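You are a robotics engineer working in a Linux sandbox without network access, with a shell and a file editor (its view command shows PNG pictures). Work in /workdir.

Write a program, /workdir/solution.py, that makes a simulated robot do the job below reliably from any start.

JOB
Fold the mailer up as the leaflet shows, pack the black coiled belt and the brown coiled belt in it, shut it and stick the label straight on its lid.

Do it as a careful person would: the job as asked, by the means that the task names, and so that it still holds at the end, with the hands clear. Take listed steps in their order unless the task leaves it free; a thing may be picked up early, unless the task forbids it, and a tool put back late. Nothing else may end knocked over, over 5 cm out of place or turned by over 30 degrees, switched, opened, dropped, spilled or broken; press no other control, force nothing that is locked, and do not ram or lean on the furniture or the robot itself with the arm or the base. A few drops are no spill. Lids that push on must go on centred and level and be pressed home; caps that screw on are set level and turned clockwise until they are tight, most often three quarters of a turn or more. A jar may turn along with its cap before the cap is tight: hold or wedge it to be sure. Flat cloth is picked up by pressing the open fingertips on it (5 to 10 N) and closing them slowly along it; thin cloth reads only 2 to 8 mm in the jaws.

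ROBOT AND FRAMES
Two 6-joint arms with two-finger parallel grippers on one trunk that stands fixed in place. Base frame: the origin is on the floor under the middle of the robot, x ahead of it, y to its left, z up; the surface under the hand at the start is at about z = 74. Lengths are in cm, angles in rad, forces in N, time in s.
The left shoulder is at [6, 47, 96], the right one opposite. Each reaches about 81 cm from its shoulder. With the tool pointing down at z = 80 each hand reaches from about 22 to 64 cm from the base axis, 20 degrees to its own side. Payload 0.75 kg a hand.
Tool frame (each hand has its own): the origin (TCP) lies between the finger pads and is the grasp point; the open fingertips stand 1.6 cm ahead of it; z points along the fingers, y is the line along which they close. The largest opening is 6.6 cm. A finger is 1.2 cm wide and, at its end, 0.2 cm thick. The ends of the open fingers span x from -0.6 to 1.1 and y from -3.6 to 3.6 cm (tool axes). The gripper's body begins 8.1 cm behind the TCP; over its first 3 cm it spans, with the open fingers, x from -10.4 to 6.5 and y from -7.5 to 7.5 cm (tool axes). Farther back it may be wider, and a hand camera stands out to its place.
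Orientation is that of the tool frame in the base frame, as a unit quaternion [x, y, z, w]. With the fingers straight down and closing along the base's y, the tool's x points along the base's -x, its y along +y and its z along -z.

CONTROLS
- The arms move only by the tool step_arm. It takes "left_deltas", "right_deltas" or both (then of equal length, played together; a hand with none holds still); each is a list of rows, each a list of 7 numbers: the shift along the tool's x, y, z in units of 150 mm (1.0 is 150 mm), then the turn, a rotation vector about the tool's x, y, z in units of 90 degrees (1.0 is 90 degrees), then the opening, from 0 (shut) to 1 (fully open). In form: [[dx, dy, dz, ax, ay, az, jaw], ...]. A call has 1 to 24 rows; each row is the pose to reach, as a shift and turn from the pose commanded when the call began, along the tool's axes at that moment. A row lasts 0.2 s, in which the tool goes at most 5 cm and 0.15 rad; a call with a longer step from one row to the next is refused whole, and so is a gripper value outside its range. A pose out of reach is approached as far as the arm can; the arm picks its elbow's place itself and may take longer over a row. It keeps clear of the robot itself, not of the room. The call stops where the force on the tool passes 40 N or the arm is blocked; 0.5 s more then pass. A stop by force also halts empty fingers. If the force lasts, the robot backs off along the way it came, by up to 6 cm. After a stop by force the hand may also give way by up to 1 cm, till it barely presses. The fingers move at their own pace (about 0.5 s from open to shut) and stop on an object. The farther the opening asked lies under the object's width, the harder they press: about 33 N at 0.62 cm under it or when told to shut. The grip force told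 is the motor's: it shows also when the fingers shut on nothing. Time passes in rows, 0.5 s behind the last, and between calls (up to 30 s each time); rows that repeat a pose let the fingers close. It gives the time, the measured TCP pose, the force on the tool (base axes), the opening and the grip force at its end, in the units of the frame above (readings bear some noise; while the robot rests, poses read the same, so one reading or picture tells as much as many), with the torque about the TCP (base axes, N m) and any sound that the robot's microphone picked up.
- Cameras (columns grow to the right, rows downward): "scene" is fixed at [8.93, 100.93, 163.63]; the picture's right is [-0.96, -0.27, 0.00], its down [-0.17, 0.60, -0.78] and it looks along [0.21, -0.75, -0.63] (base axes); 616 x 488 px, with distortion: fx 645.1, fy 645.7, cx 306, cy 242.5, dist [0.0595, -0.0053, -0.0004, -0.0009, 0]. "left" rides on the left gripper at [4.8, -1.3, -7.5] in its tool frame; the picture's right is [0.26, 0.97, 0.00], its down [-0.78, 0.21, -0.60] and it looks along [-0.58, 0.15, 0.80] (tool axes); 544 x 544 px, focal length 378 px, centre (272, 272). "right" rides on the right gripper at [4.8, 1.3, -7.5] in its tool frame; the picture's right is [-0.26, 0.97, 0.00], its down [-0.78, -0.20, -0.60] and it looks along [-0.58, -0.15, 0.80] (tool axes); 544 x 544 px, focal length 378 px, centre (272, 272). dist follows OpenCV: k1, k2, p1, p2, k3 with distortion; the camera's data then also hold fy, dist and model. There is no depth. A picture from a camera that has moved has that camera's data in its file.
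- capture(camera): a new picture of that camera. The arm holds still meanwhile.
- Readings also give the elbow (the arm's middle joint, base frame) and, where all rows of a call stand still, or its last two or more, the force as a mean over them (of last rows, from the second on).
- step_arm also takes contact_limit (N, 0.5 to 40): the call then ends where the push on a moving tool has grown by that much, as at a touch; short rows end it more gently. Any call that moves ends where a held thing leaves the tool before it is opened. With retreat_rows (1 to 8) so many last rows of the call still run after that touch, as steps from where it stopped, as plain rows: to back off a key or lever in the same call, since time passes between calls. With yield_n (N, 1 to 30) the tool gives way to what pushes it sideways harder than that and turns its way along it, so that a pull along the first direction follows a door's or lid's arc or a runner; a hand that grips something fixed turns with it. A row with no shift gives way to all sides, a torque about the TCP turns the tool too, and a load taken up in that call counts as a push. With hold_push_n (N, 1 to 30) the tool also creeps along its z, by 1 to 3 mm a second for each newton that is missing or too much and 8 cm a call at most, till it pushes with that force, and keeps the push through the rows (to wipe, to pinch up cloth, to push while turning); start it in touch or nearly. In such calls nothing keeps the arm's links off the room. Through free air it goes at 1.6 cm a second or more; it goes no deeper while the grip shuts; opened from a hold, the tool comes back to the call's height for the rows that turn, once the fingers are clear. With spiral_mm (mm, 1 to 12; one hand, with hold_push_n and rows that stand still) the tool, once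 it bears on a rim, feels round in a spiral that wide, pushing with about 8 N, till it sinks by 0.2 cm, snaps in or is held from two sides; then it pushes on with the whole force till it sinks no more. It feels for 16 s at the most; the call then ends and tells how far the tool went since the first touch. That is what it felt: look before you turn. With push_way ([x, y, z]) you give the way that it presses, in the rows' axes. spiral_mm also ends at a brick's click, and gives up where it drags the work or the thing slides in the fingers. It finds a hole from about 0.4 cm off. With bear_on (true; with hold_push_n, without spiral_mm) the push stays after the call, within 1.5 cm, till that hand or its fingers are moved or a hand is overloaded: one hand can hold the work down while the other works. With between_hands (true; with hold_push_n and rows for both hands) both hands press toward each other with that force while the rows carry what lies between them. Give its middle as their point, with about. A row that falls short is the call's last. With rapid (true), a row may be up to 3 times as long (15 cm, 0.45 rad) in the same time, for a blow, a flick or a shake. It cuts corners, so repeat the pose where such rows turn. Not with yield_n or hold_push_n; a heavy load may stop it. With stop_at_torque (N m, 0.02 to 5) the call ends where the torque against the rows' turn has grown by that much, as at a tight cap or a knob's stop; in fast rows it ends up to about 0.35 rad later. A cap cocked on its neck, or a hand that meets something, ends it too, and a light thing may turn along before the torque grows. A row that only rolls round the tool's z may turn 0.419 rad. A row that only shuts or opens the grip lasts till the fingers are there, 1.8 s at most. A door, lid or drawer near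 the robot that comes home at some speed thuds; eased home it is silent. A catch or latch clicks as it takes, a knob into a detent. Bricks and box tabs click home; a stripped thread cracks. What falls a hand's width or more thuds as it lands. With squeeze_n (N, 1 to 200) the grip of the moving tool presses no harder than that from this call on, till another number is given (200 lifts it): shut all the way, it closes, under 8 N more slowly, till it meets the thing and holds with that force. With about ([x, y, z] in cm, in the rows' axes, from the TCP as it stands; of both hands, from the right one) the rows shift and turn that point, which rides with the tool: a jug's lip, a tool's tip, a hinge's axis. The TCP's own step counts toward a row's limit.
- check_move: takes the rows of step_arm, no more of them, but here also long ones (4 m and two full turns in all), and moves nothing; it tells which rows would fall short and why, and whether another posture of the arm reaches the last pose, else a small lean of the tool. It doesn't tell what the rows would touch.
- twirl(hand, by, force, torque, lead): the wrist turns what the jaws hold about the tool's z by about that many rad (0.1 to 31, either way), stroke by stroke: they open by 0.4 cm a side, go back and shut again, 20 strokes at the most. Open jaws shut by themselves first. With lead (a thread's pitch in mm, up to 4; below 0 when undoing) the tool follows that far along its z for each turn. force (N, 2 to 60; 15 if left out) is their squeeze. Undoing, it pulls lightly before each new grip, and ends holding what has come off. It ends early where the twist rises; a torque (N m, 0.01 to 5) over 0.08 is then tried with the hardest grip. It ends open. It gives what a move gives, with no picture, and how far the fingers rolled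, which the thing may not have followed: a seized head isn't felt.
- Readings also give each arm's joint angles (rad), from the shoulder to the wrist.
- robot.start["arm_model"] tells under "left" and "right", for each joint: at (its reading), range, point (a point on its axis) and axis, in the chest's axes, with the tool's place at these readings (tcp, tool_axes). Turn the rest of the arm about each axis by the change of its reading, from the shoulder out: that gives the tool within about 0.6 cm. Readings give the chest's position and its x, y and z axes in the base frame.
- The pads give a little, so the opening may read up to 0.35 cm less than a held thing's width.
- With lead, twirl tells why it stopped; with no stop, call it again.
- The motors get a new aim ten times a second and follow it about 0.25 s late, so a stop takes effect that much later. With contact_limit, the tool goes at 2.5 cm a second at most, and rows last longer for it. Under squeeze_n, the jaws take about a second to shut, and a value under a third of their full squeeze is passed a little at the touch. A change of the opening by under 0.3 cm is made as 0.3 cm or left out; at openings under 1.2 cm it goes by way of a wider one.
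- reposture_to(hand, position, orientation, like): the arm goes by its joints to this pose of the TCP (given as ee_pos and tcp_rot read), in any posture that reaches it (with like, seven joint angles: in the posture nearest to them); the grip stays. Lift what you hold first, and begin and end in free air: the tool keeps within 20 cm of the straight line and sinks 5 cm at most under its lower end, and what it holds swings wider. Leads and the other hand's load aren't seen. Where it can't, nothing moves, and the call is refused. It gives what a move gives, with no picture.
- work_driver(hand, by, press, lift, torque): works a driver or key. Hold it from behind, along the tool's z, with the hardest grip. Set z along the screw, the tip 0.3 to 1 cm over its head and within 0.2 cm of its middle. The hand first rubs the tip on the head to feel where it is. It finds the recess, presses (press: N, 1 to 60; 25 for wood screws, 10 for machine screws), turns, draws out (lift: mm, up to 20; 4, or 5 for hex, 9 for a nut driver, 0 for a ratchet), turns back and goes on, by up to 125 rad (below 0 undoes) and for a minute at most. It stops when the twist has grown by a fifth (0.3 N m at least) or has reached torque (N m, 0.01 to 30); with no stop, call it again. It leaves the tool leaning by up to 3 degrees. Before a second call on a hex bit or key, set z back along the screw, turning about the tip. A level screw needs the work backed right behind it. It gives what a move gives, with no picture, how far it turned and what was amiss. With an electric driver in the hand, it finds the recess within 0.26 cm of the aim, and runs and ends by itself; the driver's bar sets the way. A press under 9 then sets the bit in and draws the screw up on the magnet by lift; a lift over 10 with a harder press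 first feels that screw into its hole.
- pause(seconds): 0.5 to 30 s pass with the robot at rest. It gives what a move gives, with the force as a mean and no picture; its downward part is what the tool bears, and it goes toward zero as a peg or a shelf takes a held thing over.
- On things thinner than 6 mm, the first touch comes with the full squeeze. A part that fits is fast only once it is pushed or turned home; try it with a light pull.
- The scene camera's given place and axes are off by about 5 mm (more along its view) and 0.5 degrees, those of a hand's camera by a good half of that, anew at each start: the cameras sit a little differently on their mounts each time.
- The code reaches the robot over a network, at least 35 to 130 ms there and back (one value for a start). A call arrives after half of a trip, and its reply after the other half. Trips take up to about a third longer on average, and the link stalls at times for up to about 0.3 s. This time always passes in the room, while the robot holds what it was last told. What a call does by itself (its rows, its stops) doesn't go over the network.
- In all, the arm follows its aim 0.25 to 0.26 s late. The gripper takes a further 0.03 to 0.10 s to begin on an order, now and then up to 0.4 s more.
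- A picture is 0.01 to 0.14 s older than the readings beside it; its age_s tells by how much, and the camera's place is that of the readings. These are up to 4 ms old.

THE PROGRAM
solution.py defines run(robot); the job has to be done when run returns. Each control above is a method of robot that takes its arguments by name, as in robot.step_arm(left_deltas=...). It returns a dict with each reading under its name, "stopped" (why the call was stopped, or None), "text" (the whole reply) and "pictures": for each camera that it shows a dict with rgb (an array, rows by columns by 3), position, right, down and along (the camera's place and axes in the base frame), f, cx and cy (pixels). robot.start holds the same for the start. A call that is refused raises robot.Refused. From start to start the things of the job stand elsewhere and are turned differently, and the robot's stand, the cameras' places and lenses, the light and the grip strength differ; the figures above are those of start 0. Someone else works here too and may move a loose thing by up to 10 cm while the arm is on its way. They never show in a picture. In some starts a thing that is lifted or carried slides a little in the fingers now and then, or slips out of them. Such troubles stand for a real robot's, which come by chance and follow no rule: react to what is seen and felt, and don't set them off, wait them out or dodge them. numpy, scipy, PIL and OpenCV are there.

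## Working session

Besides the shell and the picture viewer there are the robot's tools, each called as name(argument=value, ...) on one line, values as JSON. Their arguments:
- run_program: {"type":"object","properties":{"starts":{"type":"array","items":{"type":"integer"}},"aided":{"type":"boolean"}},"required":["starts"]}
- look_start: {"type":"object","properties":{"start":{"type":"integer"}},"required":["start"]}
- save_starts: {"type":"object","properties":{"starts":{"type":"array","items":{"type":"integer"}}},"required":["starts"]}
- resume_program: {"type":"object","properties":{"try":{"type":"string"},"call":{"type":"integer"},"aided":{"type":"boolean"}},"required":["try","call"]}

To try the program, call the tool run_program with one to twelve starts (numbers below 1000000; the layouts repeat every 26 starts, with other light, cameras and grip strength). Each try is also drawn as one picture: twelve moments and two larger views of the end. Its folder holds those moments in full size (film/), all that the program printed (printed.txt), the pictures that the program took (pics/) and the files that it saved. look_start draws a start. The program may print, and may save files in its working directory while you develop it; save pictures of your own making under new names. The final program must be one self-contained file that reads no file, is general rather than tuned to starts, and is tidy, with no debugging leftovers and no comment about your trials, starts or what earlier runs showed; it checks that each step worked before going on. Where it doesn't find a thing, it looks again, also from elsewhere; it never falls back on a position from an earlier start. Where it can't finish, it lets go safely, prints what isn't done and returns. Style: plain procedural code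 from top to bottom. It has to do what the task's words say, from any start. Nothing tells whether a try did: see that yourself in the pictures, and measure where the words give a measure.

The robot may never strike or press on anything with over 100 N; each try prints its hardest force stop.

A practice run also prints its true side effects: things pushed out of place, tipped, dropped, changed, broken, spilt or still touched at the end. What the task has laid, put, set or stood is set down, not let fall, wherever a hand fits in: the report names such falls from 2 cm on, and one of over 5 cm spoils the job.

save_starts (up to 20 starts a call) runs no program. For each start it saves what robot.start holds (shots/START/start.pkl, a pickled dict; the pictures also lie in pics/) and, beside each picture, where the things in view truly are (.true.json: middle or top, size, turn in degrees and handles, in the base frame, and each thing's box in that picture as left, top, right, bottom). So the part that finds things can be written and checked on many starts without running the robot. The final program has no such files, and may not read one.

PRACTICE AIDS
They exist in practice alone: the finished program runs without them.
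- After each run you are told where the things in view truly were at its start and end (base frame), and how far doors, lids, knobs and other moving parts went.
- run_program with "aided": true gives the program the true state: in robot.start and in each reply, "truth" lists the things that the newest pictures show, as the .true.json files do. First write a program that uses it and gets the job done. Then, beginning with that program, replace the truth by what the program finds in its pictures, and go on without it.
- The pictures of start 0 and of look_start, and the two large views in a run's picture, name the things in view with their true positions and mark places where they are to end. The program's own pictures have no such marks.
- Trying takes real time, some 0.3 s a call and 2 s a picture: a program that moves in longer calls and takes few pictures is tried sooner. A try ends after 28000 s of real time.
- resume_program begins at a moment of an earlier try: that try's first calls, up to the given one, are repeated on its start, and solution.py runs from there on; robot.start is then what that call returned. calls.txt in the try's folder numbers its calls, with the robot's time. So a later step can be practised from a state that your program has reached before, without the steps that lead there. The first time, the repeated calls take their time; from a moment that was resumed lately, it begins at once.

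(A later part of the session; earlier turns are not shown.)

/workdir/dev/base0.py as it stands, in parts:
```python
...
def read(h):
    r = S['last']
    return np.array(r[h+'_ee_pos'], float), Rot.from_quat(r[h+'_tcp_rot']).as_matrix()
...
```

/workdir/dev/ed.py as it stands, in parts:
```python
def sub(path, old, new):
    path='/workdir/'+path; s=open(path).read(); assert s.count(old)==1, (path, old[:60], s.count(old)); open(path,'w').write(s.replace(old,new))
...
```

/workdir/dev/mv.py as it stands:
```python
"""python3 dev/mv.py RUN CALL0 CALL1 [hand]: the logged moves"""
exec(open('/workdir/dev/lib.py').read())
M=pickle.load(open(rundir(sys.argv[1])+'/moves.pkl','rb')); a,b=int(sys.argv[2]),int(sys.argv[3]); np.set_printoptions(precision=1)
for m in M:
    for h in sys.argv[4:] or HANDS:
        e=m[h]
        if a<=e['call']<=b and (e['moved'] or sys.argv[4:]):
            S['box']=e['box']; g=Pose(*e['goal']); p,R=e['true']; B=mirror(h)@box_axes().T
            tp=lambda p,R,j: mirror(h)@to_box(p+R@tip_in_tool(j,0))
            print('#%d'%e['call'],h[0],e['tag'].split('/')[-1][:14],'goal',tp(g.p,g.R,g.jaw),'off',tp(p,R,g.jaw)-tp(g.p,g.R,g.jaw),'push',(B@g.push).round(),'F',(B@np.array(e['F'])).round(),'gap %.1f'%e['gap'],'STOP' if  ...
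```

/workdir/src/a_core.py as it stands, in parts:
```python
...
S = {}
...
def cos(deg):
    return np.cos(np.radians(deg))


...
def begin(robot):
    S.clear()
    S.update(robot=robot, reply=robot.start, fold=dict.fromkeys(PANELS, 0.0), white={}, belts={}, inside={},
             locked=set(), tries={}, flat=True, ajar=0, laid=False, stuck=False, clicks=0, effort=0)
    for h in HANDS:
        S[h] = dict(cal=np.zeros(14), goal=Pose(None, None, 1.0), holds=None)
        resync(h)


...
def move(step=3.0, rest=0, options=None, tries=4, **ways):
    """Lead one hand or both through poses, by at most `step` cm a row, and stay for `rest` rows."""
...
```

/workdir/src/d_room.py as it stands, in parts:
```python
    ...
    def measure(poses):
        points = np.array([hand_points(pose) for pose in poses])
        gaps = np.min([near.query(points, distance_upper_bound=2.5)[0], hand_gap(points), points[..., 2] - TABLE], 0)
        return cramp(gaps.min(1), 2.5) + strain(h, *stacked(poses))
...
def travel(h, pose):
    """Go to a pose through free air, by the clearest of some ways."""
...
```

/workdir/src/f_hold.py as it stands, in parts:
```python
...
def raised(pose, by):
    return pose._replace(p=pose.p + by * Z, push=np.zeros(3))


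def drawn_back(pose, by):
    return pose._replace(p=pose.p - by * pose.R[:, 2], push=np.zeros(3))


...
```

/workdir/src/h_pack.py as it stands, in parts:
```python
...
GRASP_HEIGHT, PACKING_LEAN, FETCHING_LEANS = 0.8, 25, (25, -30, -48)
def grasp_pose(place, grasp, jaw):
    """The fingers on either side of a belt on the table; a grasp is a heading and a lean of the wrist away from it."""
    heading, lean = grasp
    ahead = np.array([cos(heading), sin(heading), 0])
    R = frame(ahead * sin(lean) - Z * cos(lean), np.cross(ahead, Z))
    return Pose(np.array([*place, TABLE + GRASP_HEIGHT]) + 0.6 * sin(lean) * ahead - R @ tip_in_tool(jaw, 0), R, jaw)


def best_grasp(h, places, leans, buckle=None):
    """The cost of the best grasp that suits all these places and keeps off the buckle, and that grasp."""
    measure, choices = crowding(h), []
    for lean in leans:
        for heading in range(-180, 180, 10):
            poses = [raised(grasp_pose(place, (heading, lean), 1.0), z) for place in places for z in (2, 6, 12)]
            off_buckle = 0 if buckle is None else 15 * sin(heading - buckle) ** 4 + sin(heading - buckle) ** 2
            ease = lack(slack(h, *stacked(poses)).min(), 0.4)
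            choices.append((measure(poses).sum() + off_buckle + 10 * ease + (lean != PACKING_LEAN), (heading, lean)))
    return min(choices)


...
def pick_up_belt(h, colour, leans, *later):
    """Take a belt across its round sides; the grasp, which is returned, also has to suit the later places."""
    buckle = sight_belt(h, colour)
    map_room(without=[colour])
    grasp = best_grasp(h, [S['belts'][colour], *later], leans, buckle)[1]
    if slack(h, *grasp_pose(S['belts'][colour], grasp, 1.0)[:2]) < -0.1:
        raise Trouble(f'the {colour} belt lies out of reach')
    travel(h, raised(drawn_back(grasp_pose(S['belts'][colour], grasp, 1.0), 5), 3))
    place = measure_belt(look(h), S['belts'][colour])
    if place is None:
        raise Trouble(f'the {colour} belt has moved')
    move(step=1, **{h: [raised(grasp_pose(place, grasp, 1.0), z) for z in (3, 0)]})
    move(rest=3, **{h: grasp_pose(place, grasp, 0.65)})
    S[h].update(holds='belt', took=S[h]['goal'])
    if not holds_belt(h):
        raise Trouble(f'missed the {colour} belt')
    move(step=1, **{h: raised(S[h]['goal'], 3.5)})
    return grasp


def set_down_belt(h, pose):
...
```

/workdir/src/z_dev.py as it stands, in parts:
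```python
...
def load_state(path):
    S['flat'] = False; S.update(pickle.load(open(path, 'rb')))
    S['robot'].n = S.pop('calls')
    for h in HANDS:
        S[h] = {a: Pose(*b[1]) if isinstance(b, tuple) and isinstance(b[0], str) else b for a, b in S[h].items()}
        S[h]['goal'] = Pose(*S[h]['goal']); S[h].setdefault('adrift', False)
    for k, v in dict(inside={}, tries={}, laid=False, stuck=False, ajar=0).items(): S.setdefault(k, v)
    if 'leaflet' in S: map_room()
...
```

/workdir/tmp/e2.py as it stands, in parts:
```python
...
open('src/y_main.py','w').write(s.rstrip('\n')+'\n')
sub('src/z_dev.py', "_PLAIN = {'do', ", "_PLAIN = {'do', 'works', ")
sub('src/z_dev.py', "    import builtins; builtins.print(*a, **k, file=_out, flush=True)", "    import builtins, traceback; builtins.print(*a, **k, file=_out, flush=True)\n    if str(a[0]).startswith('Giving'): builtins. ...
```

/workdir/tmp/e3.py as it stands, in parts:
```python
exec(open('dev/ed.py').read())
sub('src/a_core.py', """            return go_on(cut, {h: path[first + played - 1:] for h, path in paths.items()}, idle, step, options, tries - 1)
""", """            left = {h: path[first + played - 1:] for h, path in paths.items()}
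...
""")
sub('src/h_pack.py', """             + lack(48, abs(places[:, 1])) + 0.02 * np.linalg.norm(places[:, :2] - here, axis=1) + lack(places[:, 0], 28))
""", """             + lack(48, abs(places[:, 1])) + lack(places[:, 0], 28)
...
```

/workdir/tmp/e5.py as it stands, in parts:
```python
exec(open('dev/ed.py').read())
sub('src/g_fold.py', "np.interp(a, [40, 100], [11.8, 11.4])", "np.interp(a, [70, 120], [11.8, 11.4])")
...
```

```bash
cd /workdir && python3 - <<'EOF'
exec(open('dev/ed.py').read())
sub('src/h_pack.py', '''            choices.append((measure(poses).sum() + off_buckle + 10 * ease + (lean != PACKING_LEAN), (heading, lean)))
''', '''            habit = (lean != PACKING_LEAN) + 1.5 * sum(cos(heading - old) > 0.75 for old in S['failed'])
            choices.append((measure(poses).sum() + off_buckle + 10 * ease + habit, (heading, lean)))
''')
sub('src/h_pack.py', '''    """The cost of the best grasp that suits all these places and keeps off the buckle, and that grasp."""
''', '''    """The cost of the best grasp for all these places, off the buckle and unlike those that failed, and that grasp."""
''')
sub('src/h_pack.py', '''    travel(h, raised(drawn_back(grasp_pose(S['belts'][colour], grasp, 1.0), 5), 3))
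''', '''    S['failed'].append(grasp[0])
    travel(h, raised(drawn_back(grasp_pose(S['belts'][colour], grasp, 1.0), 5), 3))
''')
sub('src/h_pack.py', '''    move(step=1, **{h: raised(S[h]['goal'], 3.5)})
    return grasp
''', '''    move(step=1, **{h: raised(S[h]['goal'], 3.5)})
    S['failed'] = []
    return grasp
''')
sub('src/a_core.py', "locked=set(), tries={}, flat=True, ajar=0,", "locked=set(), tries={}, failed=[], flat=True, ajar=0,")
sub('src/z_dev.py', "stuck=False, ajar=0)", "stuck=False, ajar=0, failed=[])")
EOF
cat dev/mkdry.py dev/drysum.py; python3 dev/drysum.py $(seq 0 25) | cut -c1-200 > tmp/dry_old.txt; cat tmp/dry_old.txt | head -60; ls -la tmp/dry | head -5
```

```text
exec(open('/workdir/dev/lib.py').read())
out={}
RED={0:(43.4,30.8),2:(38.4,35.8),8:(43.4,25.8),12:(38.4,30.8),14:(43.4,40.8),21:(38.4,40.8),25:(69,10.5),1:(43.4,30.8),10:(48.4,30.8)}
tiles=[]
for k in range(26):
    st=pickle.load(open(f'/workdir/shots/{k}/start.pkl','rb')); S['white']={}
    V=[view_of(n,p) for n,p in st['pictures'].items()]; tr=layout_truth(k)
    m=[x for x in tr if x['name']=='mailer'][0]; lab=[x for x in tr if x['name']=='label'][0]
    S['box']=np.array([*m['centre'][:2],np.radians(m['yaw']+90)]); S['edge']=(np.array([1.,0]),18.5) if k!=25 else (np.array([.71,-.71]),17.)
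    B=[x for x in tr if x['name']=='coiled belt']; t=[np.array(x['centre'][:2]) for x in B if x['yaw']!=-130]; r=[np.array(x['centre'][:2]) for x in B if x['yaw']==-130]
    sc=[v for v in V if v['name']=='scene']
    red=r[0] if r else np.array(RED[k]) if k in RED else None
    if red is None:
        im=top_view(sc,1.8); m=cv2.blur(np.float32(im[...,0]>1.8*im[...,1]+0.02),(7,7)); red=MAP[np.unravel_index(m.argmax(),m.shape)][:2]
    S['belts']=dict(black=t[0],brown=t[1],red=red); flat=top_view(sc,0)
    out[k]=dict(box=S['box'],edge=S['edge'],belts=S['belts'],label=np.r_[lab['centre'][:2],np.radians(lab['yaw']+90)],leaflet=find_leaflet(flat))
    xs=MAP[out[k]['leaflet']>0]; print(k,len(t),red,xs[:,0].min() if len(xs) else None,end=' | ')
pickle.dump(out,open('/workdir/tmp/layouts.pkl','wb'))
import sys
for k in sys.argv[1:]:
    W={}; other=[]
    for l in open(f'/workdir/tmp/dry/{k}.txt'):
        w=l.split()
        if l.startswith('  !!'):
            kind=w[1]; who=w[2] if w[2] in 'lr' else ''; r=w[3:] if who else w[2:]
            lv=float(r[1]); 
            if (kind,who) not in W or lv<W[kind,who][1]: W[kind,who]=(r[0],lv,W.get((kind,who),(0,0,0))[2]+1)
            else: W[kind,who]=(*W[kind,who][:2],W[kind,who][2]+1)
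        elif not l.startswith(('  >>','==','calls')): other.append(l.strip()[:80])
    print(k,'; '.join('%s%s %s %.2f x%d'%(a[:2],b,t[-32:],lv,n) for (a,b),(t,lv,n) in W.items() if not (a=='HANDS' and 'roll_side' in t and lv>0.3)),*other[-2:])
0  ** anchor anchor/reposture_to ** anchor anchor/reposture_to
1 
2 ROr lift_side_wall/scoop/touch_down 0.60 x1 ** anchor anchor/reposture_to ** anchor anchor/reposture_to
3 
4 ROl lift_side_wall/scoop/touch_down 0.60 x1
5 
6 
7  ** anchor anchor/reposture_to ** anchor anchor/reposture_to
8 
9 ROr stick_label/peel_label/travel 0.40 x1
10 
11 ROl lift_side_wall/scoop/touch_down 0.50 x1
12 
13 
14 
15 
16  ** anchor anchor/reposture_to ** anchor anchor/reposture_to
17 ROr stick_label/peel_label/travel 0.40 x1
18 
19 
20 
21 
22 ROl lift_side_wall/scoop/touch_down 0.20 x2; ROr stick_label/peel_label/travel 0.50 x1
23 
24 
25 
total 180
drwxr-xr-x  2 agent agent  4096 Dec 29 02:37 .
drwxr-xr-x 13 agent agent  4096 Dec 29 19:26 ..
-rw-r--r--  1 agent agent   622 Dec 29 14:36 0.txt
-rw-r--r--  1 agent agent   522 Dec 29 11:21 1.txt
```

```bash
cd /workdir && ls && ls src dev tmp | head -120 && cat final.sh build.sh dev/alldry.sh && wc -l src/*
```

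```text
build.sh
dev
final.sh
pics
runs
shots
solution.py
src
start0
tmp
dev:
aid.py
alldry.sh
base0.py
crop.py
drift.py
drift2.py
droop.py
dry.py
drysum.py
e1.py
e10.py
e11.py
e12.py
e13.py
e14.py
e15.py
e16.py
e17.py
e18.py
e19.py
e2.py
e3.py
e4.py
e5.py
e6.py
e7.py
e8.py
e9.py
ed.py
f1.py
fing.py
fing2.py
fit0.py
fit1.py
fit2.py
fit3.py
foot.py
fp.py
full.py
g1.py
g2.py
geo.py
inside.py
kfit.py
kfit2.py
kfit3.py
kfit4.py
kin.py
leaf.py
lib.py
maps.py
mkdata.py
mkdry.py
mv.py
names.py
over.py
pics.py
presses.py
rect.py
rs.sh
s1.py
s2.py
search.py
sheet.py
sum.sh
tips.py
top.py
tops.py
tr.py
trall.py
trstat.py
x1.py
x2.py
x3.py
x4.py
x5.py

src:
a_core.py
b_vision.py
c_setup.py
d_room.py
e_track.py
f_hold.py
g_fold.py
h_pack.py
i_shut.py
y_main.py
z_dev.py

tmp:
alldry.txt
belts.pkl
bi.py
bi2.py
cl.py
cl2.py
cr.py
d1.txt
d2.txt
dr.py
dry
dry_old.txt
e1.py
e2.py
e3.py
e4.py
e5.py
final_v1.py
groups
hd.py
head1009.py
hl.py
hl2.py
job.py
k.py
l1.py
l2.py
layouts.pkl
#!/bin/bash
cd /workdir; cat src/[a-y]_*.py | grep -vE '^\s*note\(' > solution.py; python3 -m pyflakes solution.py 2>/dev/null; python3 -c "import ast;ast.parse(open('/workdir/solution.py').read())"; grep -n "note(" solution.py; wc -l solution.py
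#!/bin/bash
cd /workdir; cat src/[a-y]_*.py src/z_dev.py $1 > solution.py; python3 -c "import ast;ast.parse(open('/workdir/solution.py').read())"
#!/bin/bash
cd /workdir; export OMP_NUM_THREADS=1 OPENBLAS_NUM_THREADS=1; mkdir -p tmp/dry
L=${@:-$(seq 0 25)}
printf '%s\n' $L | xargs -P 2 -I{} sh -c 'python3 dev/dry.py {} -v > tmp/dry/{}.txt 2>&1'
python3 dev/drysum.py $L
   376 src/a_core.py
   226 src/b_vision.py
   240 src/c_setup.py
   220 src/d_room.py
   248 src/e_track.py
   270 src/f_hold.py
   304 src/g_fold.py
   203 src/h_pack.py
   202 src/i_shut.py
   138 src/y_main.py
   133 src/z_dev.py
  2560 total
```

```bash
cd /workdir && python3 dev/mkdry.py > tmp/mkdry.txt 2>&1; tail -3 tmp/mkdry.txt; (nohup dev/alldry.sh > tmp/dry_new.txt 2>&1 &); cat src/i_shut.py
```

```text
0 2 [43.4 30.8] 64.5 | 1 2 [43.4 30.8] 58.0 | 2 2 [38.4 35.8] 53.5 | 3 2 [43.4 35.8] 60.5 | 4 2 [39.5 35.5] 60.0 | 5 2 [47.5 32. ] 64.5 | 6 2 [47.  31.5] 62.5 | 7 2 [43.4 45.8] 62.5 | 8 2 [43.4 25.8] 62.5 | 9 2 [43.4 30.8] 63.0 | 10 2 [48.4 30.8] 64.5 | 11 2 [43.4 30.8] 59.5 | 12 2 [38.4 30.8] 56.0 | 13 2 [48.4 35.8] 5.0 | 14 2 [43.4 40.8] 65.0 | 15 2 [44.5 40. ] 63.0 | 16 2 [43.4 30.8] 54.0 | 17 2 [43.4 40.8] 64.5 | 18 2 [43.4 35.8] 59.0 | 19 2 [48.4 40.8] 5.0 | 20 2 [48.4 30.8] 5.0 | 21 2 [38.4 40.8] 53.5 | 22 2 [43. 35.] 59.0 | 23 2 [48.5 35.5] 5.0 | 24 2 [43.4 40.8] 61.5 | 25 2 [69.  10.5] 42.5 | # ---------------------------------------------------------------- the lid

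LID_TOP = 6.25


def crease_lid(h):
    """Push the lid most of the way down, so that it stays half shut."""
    def pushing(fold, force=3):
        push = np.interp(fold['lid'], [0, 30], [0, force]) * axes(h, 'lid', fold)[:, 2]
        return at(h, spot(h, 'lid', [19.2, 1, -0.5], fold), pitched(X, np.interp(fold['lid'], [0, 60], [12, 0]), 1, 18),
                  push=push)
    start = {'lid': angle(h, 'lid') - 9}
    travel(h, raised(pushing(start, 0), 5))
    move(**{h: pushing(start, 0)})
    expect(h, start)
    bend(h, [{'lid': 35}, {'lid': 72 + 3 * S['effort']}], pushing, step=1)
    wait(4)
    bend(h, [{'lid': 24}], lambda fold: pushing(fold, 0))
    lift_off(h, 4)
    expect(h, {'lid': 36})


def tuck_in(h):
    """Set the fingers astride the lid's end, bend the tuck flap between them and steer it in behind the front wall."""
    def on_lid(fold, lean, jaw, push):
        return at(h, spot(h, 'lid', [18.0, 1, -0.05], fold), pitched(X, lean, 1, 18), jaw, 1, push)

    def astride(fold):
        way = spot(h, 'lid', [18.0, 1, -0.05], fold) - spot(h, 'tuck', [23.8, 1, -0.05], fold)
        return on_lid(fold, -np.degrees(np.arctan2(way[2], way[0])), np.linalg.norm(way) / GAP,
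                      np.interp(fold['tuck'], [75, 115], [0, 3]) * X)

    def pressing(fold):
        late = np.interp(fold['lid'], [70, 80], [0, 1])
        return on_lid(fold, 30 * late - 30, 0.6 + 0.2 * late, -5 * Z)
    travel(h, drawn_back(astride(bent(h, {})), 4))
    move(step=0.8, **{h: astride(bent(h, {}))})
    bend(h, [{'lid': 49, 'tuck': angle(h, 'tuck') + 8}], astride, step=0.5)
    bend(h, [{'lid': 51, 'tuck': 116 + 3 * S['effort']}], astride, step=0.5)
    bend(h, [{'lid': 70, 'tuck': 112}], astride, step=0.5)
    bend(h, [{'lid': 88, 'tuck': 90}], pressing, step=0.8)
    lift_off(h, 4)
    expect(h, {'left wing': 90, 'right wing': 90})


def press_lid(h):
    """Press the lid home and feel whether it is; if it stays high, press harder at its ends, over the wings.

    The other hand leaves under the first press, since its tips can stick in the card.
    """
    for y, force in ((-2.5, 15), (2, 15), (-5, 32), (5, 32)):
        if force > 15 and not S['ajar']:
            break
        hold(h, [-3.3, y, LID_TOP + S['ajar']], leaning(10, 30, 0), force)
        if S[OTHER[h]]['holds']:
            let_go(OTHER[h], 0.0)
        S['ajar'] = tip(h)[2] - LID_TOP if tip(h)[2] > LID_TOP + 0.45 else 0
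        note('pressed', tip(h)[2])
        expect(h, {'lid': 90 - 7 * S['ajar'], 'tuck': 90 + 7 * S['ajar']})
        lift_off(h)


def hold_for_lid(h):
    hold(h, [0, 8.1, LID_TOP], leaning(-10, 41, 90), 20)


def shut_mailer(h):
    do(h, hold_for_lid, crease_lid, lambda: angle(h, 'lid') > 27)
    do(h, hold_for_lid, tuck_in, lambda: angle(h, 'lid') > 68 and angle(h, 'lid') + angle(h, 'tuck') > 172)
    press_lid(h)
    observe(h)


# ---------------------------------------------------------------- the label

LABEL_PLACE = np.array([0.0, -2.2, LID_TOP + 0.05])
LABEL_AIM = LABEL_PLACE + [0.35, 0.6, 0]  # where the hand lays the label so that it ends at its place


def fit_label(views, middle, axes, ranges):
    """The shift and twist, within ranges, at which pictures show the label; None if they do not."""
    rim, outward = along_outline(LABEL, 0.5, 1)
    offset, shows = fit_outline(views, rim * [1, 1, 0], outward, middle, axes, ranges)
    note('label', offset * [1, 1, 1, 57.3], shows)
    return offset if shows > 0.5 else None


def feeder_top():
    """The middle and the axes of the label on its feeder."""
    return np.array([*S['label'][:2], TABLE + FEEDER_HEIGHT]), rot(2, S['label'][2])


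def sight_label(h):
    """Find the label on its feeder afresh from nearby, else anywhere."""
    middle, axes = feeder_top()
    offset = fit_label([watch(h, middle, np.array([-0.1, 0, 1]), 24)], middle, axes, (2.4, 2.4, 0, 0.2))
    if offset is None:
        found = find_label(overview(S['effort']))
        S['label'] = S['label'] if found is None else found
        raise Trouble('the label is not where it was')
    S['label'] = S['label'] + [*(axes @ offset[:3])[:2], offset[3]]


def peeling_way(pitch, side, shift=(0, 0, 0)):
    """Poses that run the lower finger under the label's free end, lift it, pinch it and peel the label up."""
    middle, axes = feeder_top()
    u = axes[:, 0]
    R, end = pitched(-u, pitch, 1, side), middle + axes @ shift - 4 * u
    touch, wide = end + 1.4 * (sin(pitch) * u - cos(pitch) * Z), (1.4 * cos(pitch) + 1.8) / sin(pitch) / GAP
    under, held = touch - 0.4 * u - 0.8 * Z, end + (2.35 - 1.1 * sin(pitch)) * u + 0.8 * cos(pitch) * Z
    free = held + 7 * ((1 - sin(pitch)) * u + cos(pitch) * Z)
    way = [(under - 3 * R[:, 2], wide), (under, wide), (touch, wide), (touch + 0.9 * Z + 0.1 * u, wide), (held, 0.3),
           (held, 0.0), (free, 0.0), (free + 4 * Z, 0.0)]
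    return [Pose(point - R @ tip_in_tool(jaw, 1), R, jaw) for point, jaw in way]


def peeling_lean():
    """How far the hand best leans back and to one side as it takes the label."""
    def cost(lean):
        way = peeling_way(*lean)
        dense = [between(a, b, t) for a, b in zip(way, way[1:]) for t in (0, 0.25, 0.5, 0.75, 1)]
        return (2 * strain('right', *stacked(dense)).max() + ((lean[0] - 52) / 25) ** 2 + ((lean[1] + 5) / 40) ** 2
                + 3 * lack(trunk_gap(np.vstack([hand_points(pose) for pose in way[:2]])).min(), 0.6))
    return min(((pitch, side) for pitch in range(28, 57, 4) for side in range(-35, 36, 5)), key=cost)


def peel_label(h):
    """Take the label so that it stands straight out of the fingers; the hand takes its last aim from close by."""
    sight_label(h)
    map_room()
    S['peeled'] = peeling_lean()
    note('lean', S['peeled'])
    travel(h, peeling_way(*S['peeled'])[0])
    offset = fit_label([look(h)], *feeder_top(), (1.2, 1.2, 1.2, 0))
    *taking, free, clear = peeling_way(*S['peeled'], np.zeros(3) if offset is None else offset[:3])
    move(step=0.5, rest=2, **{h: taking})
    S[h].update(holds='label', took=taking[-1])
    move(step=0.5, **{h: free})
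    move(step=1, **{h: clear})


def put_back_label(h):
    travel(h, peeling_way(*S['peeled'])[-2])
    move(step=0.5, **{h: S[h]['took']})
    let_go(h, 0.3)


def sight_held_label(h):
    """Look at the mailer and at the label that the other hand holds over it; returns the label's offset."""
    middle = LABEL_AIM + [0.45, 0, 4.35]
    views = [watch(h, to_base(middle), box_axes() @ way, 24) for way in ([0.3, 0.75, 0.6], [0.35, 0.35, 0.87])]
    track(views)
    offset = fit_label(views, to_base(middle), box_axes() @ rot(1, np.radians(35)), (2, 2, 1.2, 0.5))
    if offset is None:
        S[OTHER[h]]['holds'] = None
        raise Trouble('the label is not in the fingers')
    return offset


def lay_label(h):
    """Set the label's far end on the lid and lower the rest; the other hand holds it while the fingers slip out."""
    R, far = pitched(-X, 60, -1, -(S.get('peeled') or peeling_lean())[1]), mirror(h) @ LABEL_AIM + 4.1 * X
    along = across = twist = 0

    def laying(a, up=0, jaw=0, back=0):
        slope = rot(1, np.radians(a))
        untwist = slope @ rot(2, -twist) @ slope.T
        point = far - 4 * slope[:, 0] - untwist @ slope @ [2.8 + along, across, 0]
        return at(h, point + up * Z - back * X, untwist @ R, jaw, -1)
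    travel(h, laying(30, 2.5))
    if 'rehearsal' not in S:
        along, across, _, twist = sight_held_label(OTHER[h]) * [1, SIDE[h], 1, SIDE[h]]
    move(step=0.4, **{h: [laying(30, 2.5), laying(30, -0.1), laying(20), laying(12), laying(6)]})
    hold(OTHER[h], LABEL_PLACE + 2.5 * X, leaning(10, 38, 0), 10)
    move(rest=1, **{h: laying(6, 0, 0.25)})
    S[h]['holds'], S['laid'] = None, True
    move(step=0.4, **{h: [laying(6, 0, 0.25, 1.5), laying(6, 0.8, 0.25, 3.5), laying(6, 3, 0.25, 4.5)]})
    release(OTHER[h])
    park(h)


def press_label(h):
    for x in (3, 0, -3):
        point = mirror(h) @ LABEL_PLACE + x * X
        level = touch_down(h, point, leaning(0, 0), 0.55)
        move(rest=3, **{h: at(h, [*point[:2], level], leaning(0, 0), 0.55, push=-10 * Z)})
        lift_off(h)


def stick_label():
    if not S['laid']:
        if S['right']['holds'] != 'label':
            observe('right')
            peel_label('right')
        lay_label('right')
    press_label('left')
    offset = fit_label(observe('left'), to_base(LABEL_PLACE - 0.15 * Z), box_axes(), (2, 2, 0, 0.3))
    if offset is None or abs(offset[3]) > 0.15:
        raise Trouble('the label does not lie straight on the lid')
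    S['stuck'] = True
```

```bash
cd /workdir && cat src/y_main.py src/z_dev.py; cat tmp/job.py; cat dev/full.py
```

```text
# ---------------------------------------------------------------- the job

TO_PACK = ('black', 'brown')


def works(what, step, *args):
    """Whether a step goes through without a mishap."""
    try:
        step(*args)
    except (Trouble, S['robot'].Refused) as trouble:
        print(f'Trying to {what}: {trouble}')
        return False
    return True


def back_off(h):
    release(h)
    move(step=1.5, options=dict(squeeze_n=200), **{h: drawn_back(S[h]['goal'], 5)})
    park(h)


def clear_hands():
    """Let go of the mailer and of a belt, and draw both hands back."""
    for h in HANDS:
        for _ in range(3):
            if works(f'draw the {h} hand back', back_off, h):
                break


def recover():
    """After a mishap, draw back and look at the mailer afresh from both sides; without it there is no going on."""
    clear_hands()
    if 'room' not in S:
        return
    seen = False
    for h in HANDS[::-1]:
        if not S[h]['holds']:
            found = works('see the mailer', observe, h)
            if not found or not works(f'park the {h} hand', park, h):
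                clear_hands()
            seen = seen or found
    if not seen:
        raise Trouble('the mailer is nowhere to be seen')


def ensure(what, done, step, *args):
    """Try a step, harder each time, until it is seen to be done."""
    for S['effort'] in (0, 1, 2, 3, 3, 3, 3, 3):
        if done():
            return
        if not works(what, step, *args):
            recover()
    if not done():
        raise Trouble('could not ' + what)


def look_around():
    move(step=4, left=park_pose('left'), right=park_pose('right'))
    start = [view_of(name, pic) for name, pic in S['robot'].start['pictures'].items()]
    S['box'] = find_blank(overview(S['effort']) if S['effort'] else start)
    if S['box'] is None:
        raise Trouble('the flat mailer is not seen')
    if not survey(calibrate() + overview(S['effort'])):
        raise Trouble('the label or a belt is not seen')
    map_room()


def get_ready():
    ensure('find the things', lambda: 'room' in S, look_around)
    busy = busy_area()
    for colour in sorted(TO_PACK, key=lambda colour: -busy.query(S['belts'][colour])[0]):
        place = parking_place(colour, busy)
        ensure(f'put the {colour} belt aside', lambda: np.linalg.norm(S['belts'][colour] - place) < 1
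               or busy.query(S['belts'][colour])[0] > 4.2, move_belt, colour, place)
    if not works('see the mailer', observe, 'left'):
        recover()


def lock_side(h):
    ensure(f'lock the {h} wall', lambda: h in S['locked'] and side_stands(h), build_side, h)


def fold_first_corner():
    ensure('raise the back wall', lambda: S['fold']['back'] > 35, raise_back_wall)
    ensure('stand the front wall up', lambda: S['fold']['front'] > 78, stand_front_wall, 'left')
    ensure('stand the back wall up', lambda: S['fold']['back'] > 75, stand_back_wall, 'left')
    lock_side('left')


def fold_the_rest():
    lock_side('right')
    for h in HANDS[::-1]:
        ensure(f'fold the {h} wing', lambda: angle(h, 'tuck') > 52 and angle(h, 'wing') > 86, fold_lid_flaps, h)


def fold_mailer():
    fold_first_corner()
    fold_the_rest()


def make_room_to_finish():
    take_over('right')
    make_room((release, 'right'), (lower_into_mailer, 'left', 3.1), (lower_into_mailer, 'left', -3.1),
              (shut_mailer, 'left'), (lay_label, 'right'), (press_label, 'left'))
    release('right')
    park('right')
    observe('left')
    S['placed'] = True


def pack_belts():
    ensure('make room for packing', lambda: 'placed' in S, make_room_to_finish)
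    for colour in TO_PACK:
        ensure(f'pack the {colour} belt', lambda: colour in S['inside'], pack_belt, colour)


def shut_lid():
    ensure('shut the lid', lambda: S['fold']['lid'] > 86 and S['fold']['tuck'] > 75 and not S['ajar'],
           shut_mailer, 'left')


def label_lid():
    ensure('stick the label on', lambda: S['stuck'], stick_label)


def run(robot):
    begin(robot)
    steps = [('finding the things', get_ready), ('folding the mailer', fold_mailer), ('packing the belts', pack_belts),
             ('shutting the lid', shut_lid), ('sticking the label on', label_lid)]
    try:
        while steps:
            steps[0][1]()
            steps.pop(0)
    except Exception as trouble:
        print(f'Giving up: {trouble}.  Not done: {", ".join(what for what, _ in steps)}.')
        if S['right']['holds'] == 'label':
            works('put the label back', put_back_label, 'right')
    clear_hands()


# ================================================================ development hooks
import pickle, sys, copy
np.set_printoptions(precision=2, suppress=True, linewidth=160)
LOG, MOVES, WARNED = [], [], {}
NAMES = {'front': 'front wall', 'back': 'back wall', 'lid': 'lid', 'tuck': 'tuck flap'}
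for _h in HANDS:
    NAMES.update({_h + ' ' + a: _h + ' ' + b for a, b in (('front ear', 'front ear'), ('back ear', 'back ear'), ('wing', 'lid wing'), ('outer', 'outer wall'), ('top', 'wall top'), ('inner', 'inner wall'))})
def dry(): return 'DRY' in globals()
_PLAIN = {'do', 'works', 'fold_first_corner', 'fold_the_rest', 'lock_side', 'note', 'peek', 'watch', 'track', 'make_room', 'place_cost', 'best_place', 'rehearse', 'move', 'send', 'go_on', 'look', 'tag', 'warn', 'run', '<module>', 'ensure', '<lambda>', '<listcomp>', '<dictcomp>', 'capture', 'step_arm', 'pause', 'check_path', 'bend', 'check_fold', 'observe', '_note', 'main'}
def tag(n=2):
    f = sys._getframe(1); names = []
    while f:
        if f.f_globals is globals() and f.f_code.co_name not in _PLAIN and not f.f_code.co_name.startswith('_'): names.append(f.f_code.co_name)
        f = f.f_back
    return '/'.join(names[:n][::-1])
def warn(kind, who, level=0, *rest):
    key = (kind, who[:1], tag(3).replace('fold_mailer/', ''))
    if key not in WARNED or level < WARNED[key][0]: WARNED[key] = (level, *rest)
class Spy:
    def __init__(s, robot): s.r = robot; s.start = robot.start; s.Refused = robot.Refused; s.n = 0; s.last = None
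    def _note(s, reply):
        s.n += 1; s.last = reply
        if reply.get('truth'): S['truth'] = reply['truth']
        for k in reply if 'time_s' in reply and not dry() else ():
            if k not in s.start and not any(w in k for w in ('mean force', 'joints allow', 'truth', 'stops so far')):
                print('  **', tag(), 't=%.0f' % reply['time_s'], k[:32], ':', str(reply[k])[:70])
        return reply
    def capture(s, **k): return s._note(s.r.capture(**k))
    def step_arm(s, **k): return s._note(s.r.step_arm(**k))
    def pause(s, **k): return s._note(s.r.pause(**k))
    def reposture_to(s, **k):
        print('  ** anchor', tag())
        try: return s._note(s.r.reposture_to(**k))
        except s.Refused as e: print('  ** refused', e); raise
_begin, _look, _send = begin, look, send
def begin(robot): _begin(Spy(robot))
def look(name):
    view = _look(name); reply = S['robot'].last
    if not dry():
        LOG.append(dict(name=name, jpg=cv2.imencode('.jpg', reply['pictures'][name]['rgb'], [cv2.IMWRITE_JPEG_QUALITY, 96, cv2.IMWRITE_JPEG_SAMPLING_FACTOR, cv2.IMWRITE_JPEG_SAMPLING_FACTOR_444])[1], pic={k: v for k, v in reply['pictures'][name].items() if k != 'rgb'},
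                    view={k: v for k, v in view.items() if k not in ('rgb', 'grey', 'warm', 'other hand')}, fold=dict(S['fold']), white=S['white'][name], call=S['robot'].n,
                    truth=reply.get('truth'), box=np.array(S.get('box', [0, 0, 0])), tag=tag(3), t=S['reply']['time_s'], hands={h: (*true_pose(h), gap(h) / GAP) for h in HANDS}))
    return view
def send(paths, options):
    if dry() and 'check_path' in globals():
        for h, path in paths.items(): check_path(h, path)
    out = _send(paths, options); reply = S['reply']
    MOVES.append({h: dict(sent=S[h]['sent'], read=read_pose(h), F=reply[h+'_contact_force'], gap=gap(h), goal=tuple(S[h]['goal']), true=true_pose(h), stopped=out[0], tag=tag(3), t=reply['time_s'], moved=h in paths, box=np.array(S.get('box', [0, 0, 0])), call=S['robot'].n) for h in HANDS})
    return out
def T():
    return {t['name']: t for t in S.get('truth') or S['robot'].start.get('truth') or []}
def now(name):
    return T().get('mailer ' + NAMES[name], {}).get('now', np.nan)
def true_box():
    m = T()['mailer']; return np.array([*m['centre'][:2], np.radians(m['yaw'] + 90)])
def short(n): return ''.join(w[0] for w in n.split()) if ' ' in n else n
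def force(h):
    return mirror(h) @ box_axes().T @ np.array(S['reply'][h + '_contact_force'])
def save_state(name):
    d = {k: ({a: ('Pose', tuple(b)) if isinstance(b, Pose) else b for a, b in v.items()} if k in HANDS else v) for k, v in S.items() if k not in ('robot', 'reply', 'room')}
    d['calls'] = S['robot'].n
    pickle.dump(d, open(name + '.pkl', 'wb'))
def load_state(path):
    S['flat'] = False; S.update(pickle.load(open(path, 'rb')))
    S['robot'].n = S.pop('calls')
    for h in HANDS:
        S[h] = {a: Pose(*b[1]) if isinstance(b, tuple) and isinstance(b[0], str) else b for a, b in S[h].items()}
        S[h]['goal'] = Pose(*S[h]['goal']); S[h].setdefault('adrift', False)
    for k, v in dict(inside={}, tries={}, laid=False, stuck=False, ajar=0, failed=[]).items(): S.setdefault(k, v)
    if 'leaflet' in S: map_room()
def resume(robot, path):
    spy = Spy(robot); spy.start = {**spy.start, **robot.pause(seconds=0.5)}; _begin(spy); load_state(path)
def dump():
    if not dry(): pickle.dump(LOG, open('log.pkl', 'wb')); pickle.dump(MOVES, open('moves.pkl', 'wb'))
def real(): return 'rehearsal' not in S
def note(*a):
    if real() and (not dry() or a[0] == 'drag'): print('  >>' if dry() else '   ', tag(), *[round(float(x), 2) if isinstance(x, (float, np.floating)) else x for x in a])
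def truth_of(entries):
    seen = {}
    for e in entries:
        for t in e['truth'] or []:
            if t['name'] != 'coiled belt': seen[t['name']] = t
    fold = {n: seen['mailer ' + k]['now'] for n, k in NAMES.items() if 'mailer ' + k in seen}
    m = seen.get('mailer')
    return fold, m and np.array([*m['centre'][:2], np.radians(m['yaw'] + 90)]), m and m['tilt'], seen
def fold_text(f): return ' '.join('%s=%.0f' % (short(n), a) for n, a in f.items() if abs(a) > 0.9)
def peek(what, h):
    if real() and not dry() and AIDED():
        look(h); f, b, tilt, _ = truth_of(LOG[-1:]); g = S[h]['goal']
        print('    peek', what, fold_text({n: a for n, a in f.items() if n.split()[-1] in PEEK and n.split()[0] != OTHER[h]}), 'F', force(h), 'gap', gap(h), 'off', mirror(h) @ (to_box(true_pose(h)[0]) - to_box(g.p)))
PEEK = ['lid', 'tuck', 'front', 'back', 'outer', 'top', 'inner', 'ear']
def AIDED(): return bool(S.get('truth') or S['robot'].start.get('truth'))
_track, _measure_belt, _calibrate, _best_place = track, measure_belt, calibrate, best_place
_agreement = agreement
def agreement(views, state):
    S['agreement'] = _agreement(views, state); return S['agreement']
def calibrate():
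    views = _calibrate()
    if AIDED(): S['gauge'] = S['box'] - truth_of(LOG)[1]
    return views
def track(views):
    if dry(): return True
    before, old = dict(S['fold']), S['box']
    for e in LOG[-len(views):]: e['group'] = S['robot'].n; e['locked'] = set(S['locked'])
    ok = _track(views)
    text = '' if S['agreement'] > 0.25 else ' AGREE %.2f' % S['agreement']
    if AIDED():
        f, b, tilt, _ = truth_of(LOG[-len(views):])
        if b is not None:
            b = b + S['gauge']; b[2] = old[2] + wrap(b[2] - old[2]); d = (S['box'] - b) * [1, 1, 57.3]
            if max(abs(d) / [0.4, 0.4, 1.5]) > 1: text += ' BOXERR %s' % np.round(d, 1)
        text += ''.join(' ERR:%s=%.0f/%.0f' % (short(n), S['fold'][n], a) for n, a in f.items() if abs(S['fold'][n] - a) > 9)
        if tilt: text += ' tilt %s' % tilt
    d = (S['box'] - old) * [1, 1, 57.3]
    print('%s t=%.0f #%d %s|' % (tag(), S['reply']['time_s'], S['robot'].n, 'moved %s ' % np.round(d, 1) if max(abs(d) / [0.5, 0.5, 1.8]) > 1 else ''), ' '.join('%s=%.0f' % (short(n), a) for n, a in S['fold'].items() if abs(a - before[n]) > 4), text)
    if 'peeled' in S and AIDED() and 'label' in truth_of(LOG[-2:])[3]:
        t = truth_of(LOG[-2:])[3]['label']; print('    label', to_box(np.array(t['centre']) + [*S['gauge'][:2], 0]), round(t['yaw'] + 90 - np.degrees(S['box'][2])), t['tilt'], t['foot_top_z'])
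    save_state('s%d' % S['robot'].n)
    return ok
def measure_belt(view, place):
    if dry(): return place
    LOG[-1]['belt'] = place
    return _measure_belt(view, place)
def best_place(steps, later=()):
    c, new = _best_place(steps, later)
    if real() and later and (new is not S['box'] or c > 0.5): print('  >>', steps[-1][0].__name__, *[s[1:] for s in steps[-1:]], np.round(new * [1, 1, 57.3], 1) if new is not S['box'] else 'stay', round(c, 2))
    return c, new
_out = open('out.txt', 'w') if __name__ != '__main__' else None
def print(*a, **k):
    import builtins, traceback; builtins.print(*a, **k, file=_out, flush=True)
    if str(a[0]).startswith('Giving'): builtins.print(traceback.format_exc()[-1200:], file=_out, flush=True)
PEEK = ['lid', 'tuck', 'wing']
def pk(what):
    look('right'); f, b, tilt, seen = truth_of([LOG[-1], {'truth': S['robot'].capture(camera='scene').get('truth')}])
    print('  pk', what, fold_text({n: a for n, a in f.items() if n.split()[-1] in PEEK}), 'tips', tip('right'), tip('left'), 'F', force('right'), force('left'),
          None if b is None else (S['box'] - b - S['gauge']) * [1, 1, 57.3])
def setup(robot):
    resume(robot, '/workdir/runs/100_start1009/ready.pkl')
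    for h in HANDS: S[h]['goal'] = S[h]['goal']._replace(jaw=1.0); resync(h)
    S.update(flat=False, locked={'left', 'right'}, placed=True, inside={'black': 3.1, 'brown': -3.1}, box=np.array([41.4, 9.2, np.radians(17)]) + S['gauge'])
    S['fold'] = {n: 90.0 for n in S['fold']}; S['fold'].update({'floor': 0, 'lid': 0, 'tuck': 62, 'left wing': 98, 'right wing': 98}); S['fold'] = {n: S['fold'][n] for n in PANELS}
    S['fold'][list(PANELS)[0]] = 0.0
    map_room()
def run(robot):
    try:
        setup(robot); S['fold'].update(lid=90, tuck=90); S['fold'].update({'left wing': 90, 'right wing': 90})
        observe('left'); print(fold_text(S['fold']))
        shut_mailer('left'); print('ajar', S['ajar'], fold_text(S['fold'])); pk('after')
        shut_lid(); label_lid(); clear_hands()
    except Trouble as e: print('TROUBLE', e)
    finally: dump(); import builtins; builtins.print(open('out.txt').read())
_run = run
def run(robot):
    try: _run(robot)
    except Trouble as e: print('TROUBLE', e)
    finally: dump()
```

```bash
cd /workdir && ls runs/105_start1017 | head -80 | tr '\n' ' '; echo; sed -n '580,612p' runs/105_start1017/calls.txt | cut -c1-220; tail -30 runs/105_start1017/out.txt | cut -c1-220; python3 dev/mv.py 105_start1017 586 608
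```

```text
calls.txt film film.png log.pkl moves.pkl out.txt pics printed.txt s100.pkl s122.pkl s153.pkl s161.pkl s178.pkl s189.pkl s194.pkl s214.pkl s227.pkl s251.pkl s269.pkl s293.pkl s303.pkl s313.pkl s334.pkl s349.pkl s358.pkl s368.pkl s385.pkl s393.pkl s417.pkl s432.pkl s444.pkl s452.pkl s463.pkl s471.pkl s483.pkl s489.pkl s495.pkl s513.pkl s532.pkl s548.pkl s559.pkl s579.pkl s585.pkl s597.pkl s637.pkl s641.pkl s645.pkl s649.pkl s659.pkl s663.pkl s667.pkl s671.pkl s679.pkl s683.pkl s687.pkl s691.pkl s76.pkl solution.py 
580 1592.5 s step_arm
581 1594.1 s step_arm
582 1594.3 s capture
583 1599.8 s step_arm
584 1601.9 s step_arm
585 1602.0 s capture
586 1607.5 s step_arm
587 1607.6 s capture
588 1613.0 s step_arm
589 1613.0 s capture
590 1617.0 s step_arm
591 1620.2 s step_arm
592 1621.6 s step_arm
593 1625.0 s step_arm
594 1628.1 s step_arm
595 1628.2 s capture
596 1631.2 s step_arm
597 1631.3 s capture
598 1639.3 s step_arm
599 1645.4 s step_arm
600 1646.8 s step_arm
601 1647.7 s step_arm
602 1649.1 s step_arm
603 1650.3 s step_arm
604 1651.4 s step_arm
605 1653.7 s step_arm
606 1655.2 s step_arm
607 1657.8 s step_arm
608 1659.3 s step_arm
609 1660.1 s reposture_to
610 1665.7 s step_arm
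611 1666.5 s step_arm
612 1667.3 s reposture_to
    label [  8.73 -15.63   0.  ] 27 180 [74.0, 74.1]
label_lid/recover t=1789 #667 |   AGREE -0.25 BOXERR [-17.8  27.5 -13.2] tilt 174
    label [  8.73 -15.63   0.  ] 27 180 [74.0, 74.1]
label_lid/recover t=1798 #671 |   AGREE -0.25 BOXERR [-17.8  27.5 -13.2] tilt 174
    label [  8.73 -15.63   0.  ] 27 180 [74.0, 74.1]
Trying to see the mailer: the mailer is not seen clearly
label_lid/recover t=1818 #679 |   AGREE -0.17 BOXERR [-17.8  27.5 -13.2] tilt 174
    label [  8.73 -15.63   0.  ] 27 180 [74.0, 74.1]
label_lid/recover t=1829 #683 |   AGREE -0.19 BOXERR [-17.8  27.5 -13.2] tilt 174
    label [  8.73 -15.63   0.  ] 27 180 [74.0, 74.1]
label_lid/recover t=1842 #687 |   AGREE -0.20 BOXERR [-17.8  27.5 -13.2] tilt 174
    label [  8.73 -15.63   0.  ] 27 180 [74.0, 74.1]
label_lid/recover t=1855 #691 |   AGREE -0.15 BOXERR [-17.8  27.5 -13.2] tilt 174
    label [  8.73 -15.63   0.  ] 27 180 [74.0, 74.1]
Trying to see the mailer: the mailer is not seen clearly
Giving up: the mailer is nowhere to be seen.  Not done: sticking the label on.
Traceback (most recent call last):
  File "solution.py", line 2412, in run
    steps[0][1]()
    ~~~~~~~~~~~^^
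  File "solution.py", line 2403, in label_lid
    ensure('stick the label on', lambda: S['stuck'], stick_label)
    ~~~~~~^^^^^^^^^^^^^^^^^^^^^^^^^^^^^^^^^^^^^^^^^^^^^^^^^^^^^^^
  File "solution.py", line 2332, in ensure
    recover()
    ~~~~~~~^^
  File "solution.py", line 2323, in recover
    raise Trouble('the mailer is nowhere to be seen')
<run_path>.Trouble: the mailer is nowhere to be seen

#586 r travel goal [-19.5  35.8  21.2] off [-0.1 -0.1  0.2] push [0. 0. 0.] F [ 6. -3.  0.] gap 6.6 
#588 r travel goal [-21.   36.1   9.5] off [-0.3  0.1  0. ] push [0. 0. 0.] F [ 1. -1.  2.] gap 4.9 
#590 r peel_label goal [-19.7  36.1   8.1] off [-0.   0.1 -0. ] push [0. 0. 0.] F [1. 1. 1.] gap 0.0 
#591 r peel_label goal [-16.8  35.8  13.7] off [-0.2 -0.   0.1] push [0. 0. 0.] F [ 1.  1. -3.] gap 0.0 
#592 r peel_label goal [-16.8  35.8  17.7] off [-0.1 -0.2  0. ] push [0. 0. 0.] F [ 0.  0. -3.] gap 0.0 
#593 r travel goal [-1.4  1.6 12.2] off [-0.  -0.2  0.1] push [0. 0. 0.] F [-4.  8.  2.] gap 0.0 
#594 l travel goal [ 4.3  8.6 19.3] off [-0.3  0.  -0.1] push [0. 0. 0.] F [-8.  4.  0.] gap 6.6 
#596 l travel goal [ 5.7  3.9 22.3] off [-0.  -0.1 -0.3] push [0. 0. 0.] F [-8.  5. -0.] gap 6.6 
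#598 r lay_label goal [-1.   1.8  6.9] off [-0.2  0.2 -0.3] push [0. 0. 0.] F [-2.  3.  3.] gap 0.0 
#599 l travel goal [ 2.6 -1.9 15.9] off [-0.2  0.2 -0.1] push [0. 0. 0.] F [ 5. -7. -2.] gap 1.1 
#600 l travel goal [ 2.5 -2.2  9.6] off [-0.1  0.1  0.1] push [0. 0. 0.] F [ 0. -1.  2.] gap 0.0 
#601 l touch_down goal [ 2.5 -2.2  7.8] off [-0.  0. -0.] push [0. 0. 0.] F [ 1. -1.  3.] gap 0.0 
#602 l touch_down goal [ 2.5 -2.2  6.4] off [-0.1  0.1  0.1] push [0. 0. 0.] F [1. 1. 4.] gap 0.0 
#603 l hold goal [ 2.5 -2.2  6.5] off [-0.2  0.1 -0. ] push [  0.   0. -10.] F [-0. -1. 12.] gap 0.0 
#604 r lay_label goal [-0.6  1.7  7.6] off [-0.2  0.  -0.4] push [0. 0. 0.] F [ 0. -1. -4.] gap 1.6 
#605 r lay_label goal [-3.3  1.8  7.8] off [0. 0. 0.] push [0. 0. 0.] F [-4.  6.  2.] gap 1.6 STOP
#606 l lay_label goal [ 2.5 -2.2  6.5] off [-0.2  0.   0.2] push [ 0.  0. -8.] F [-0. -1.  2.] gap 0.0 
#607 r lay_label goal [-5.1  1.7 10.6] off [-0.  -0.1 -0.7] push [0. 0. 0.] F [ 5. -8. -5.] gap 1.6 
#608 l lift_off goal [ 2.5 -2.2  9.5] off [ 0.2 -0.3  1.1] push [0. 0. 0.] F [-0. -1. -4.] gap 0.0 
```

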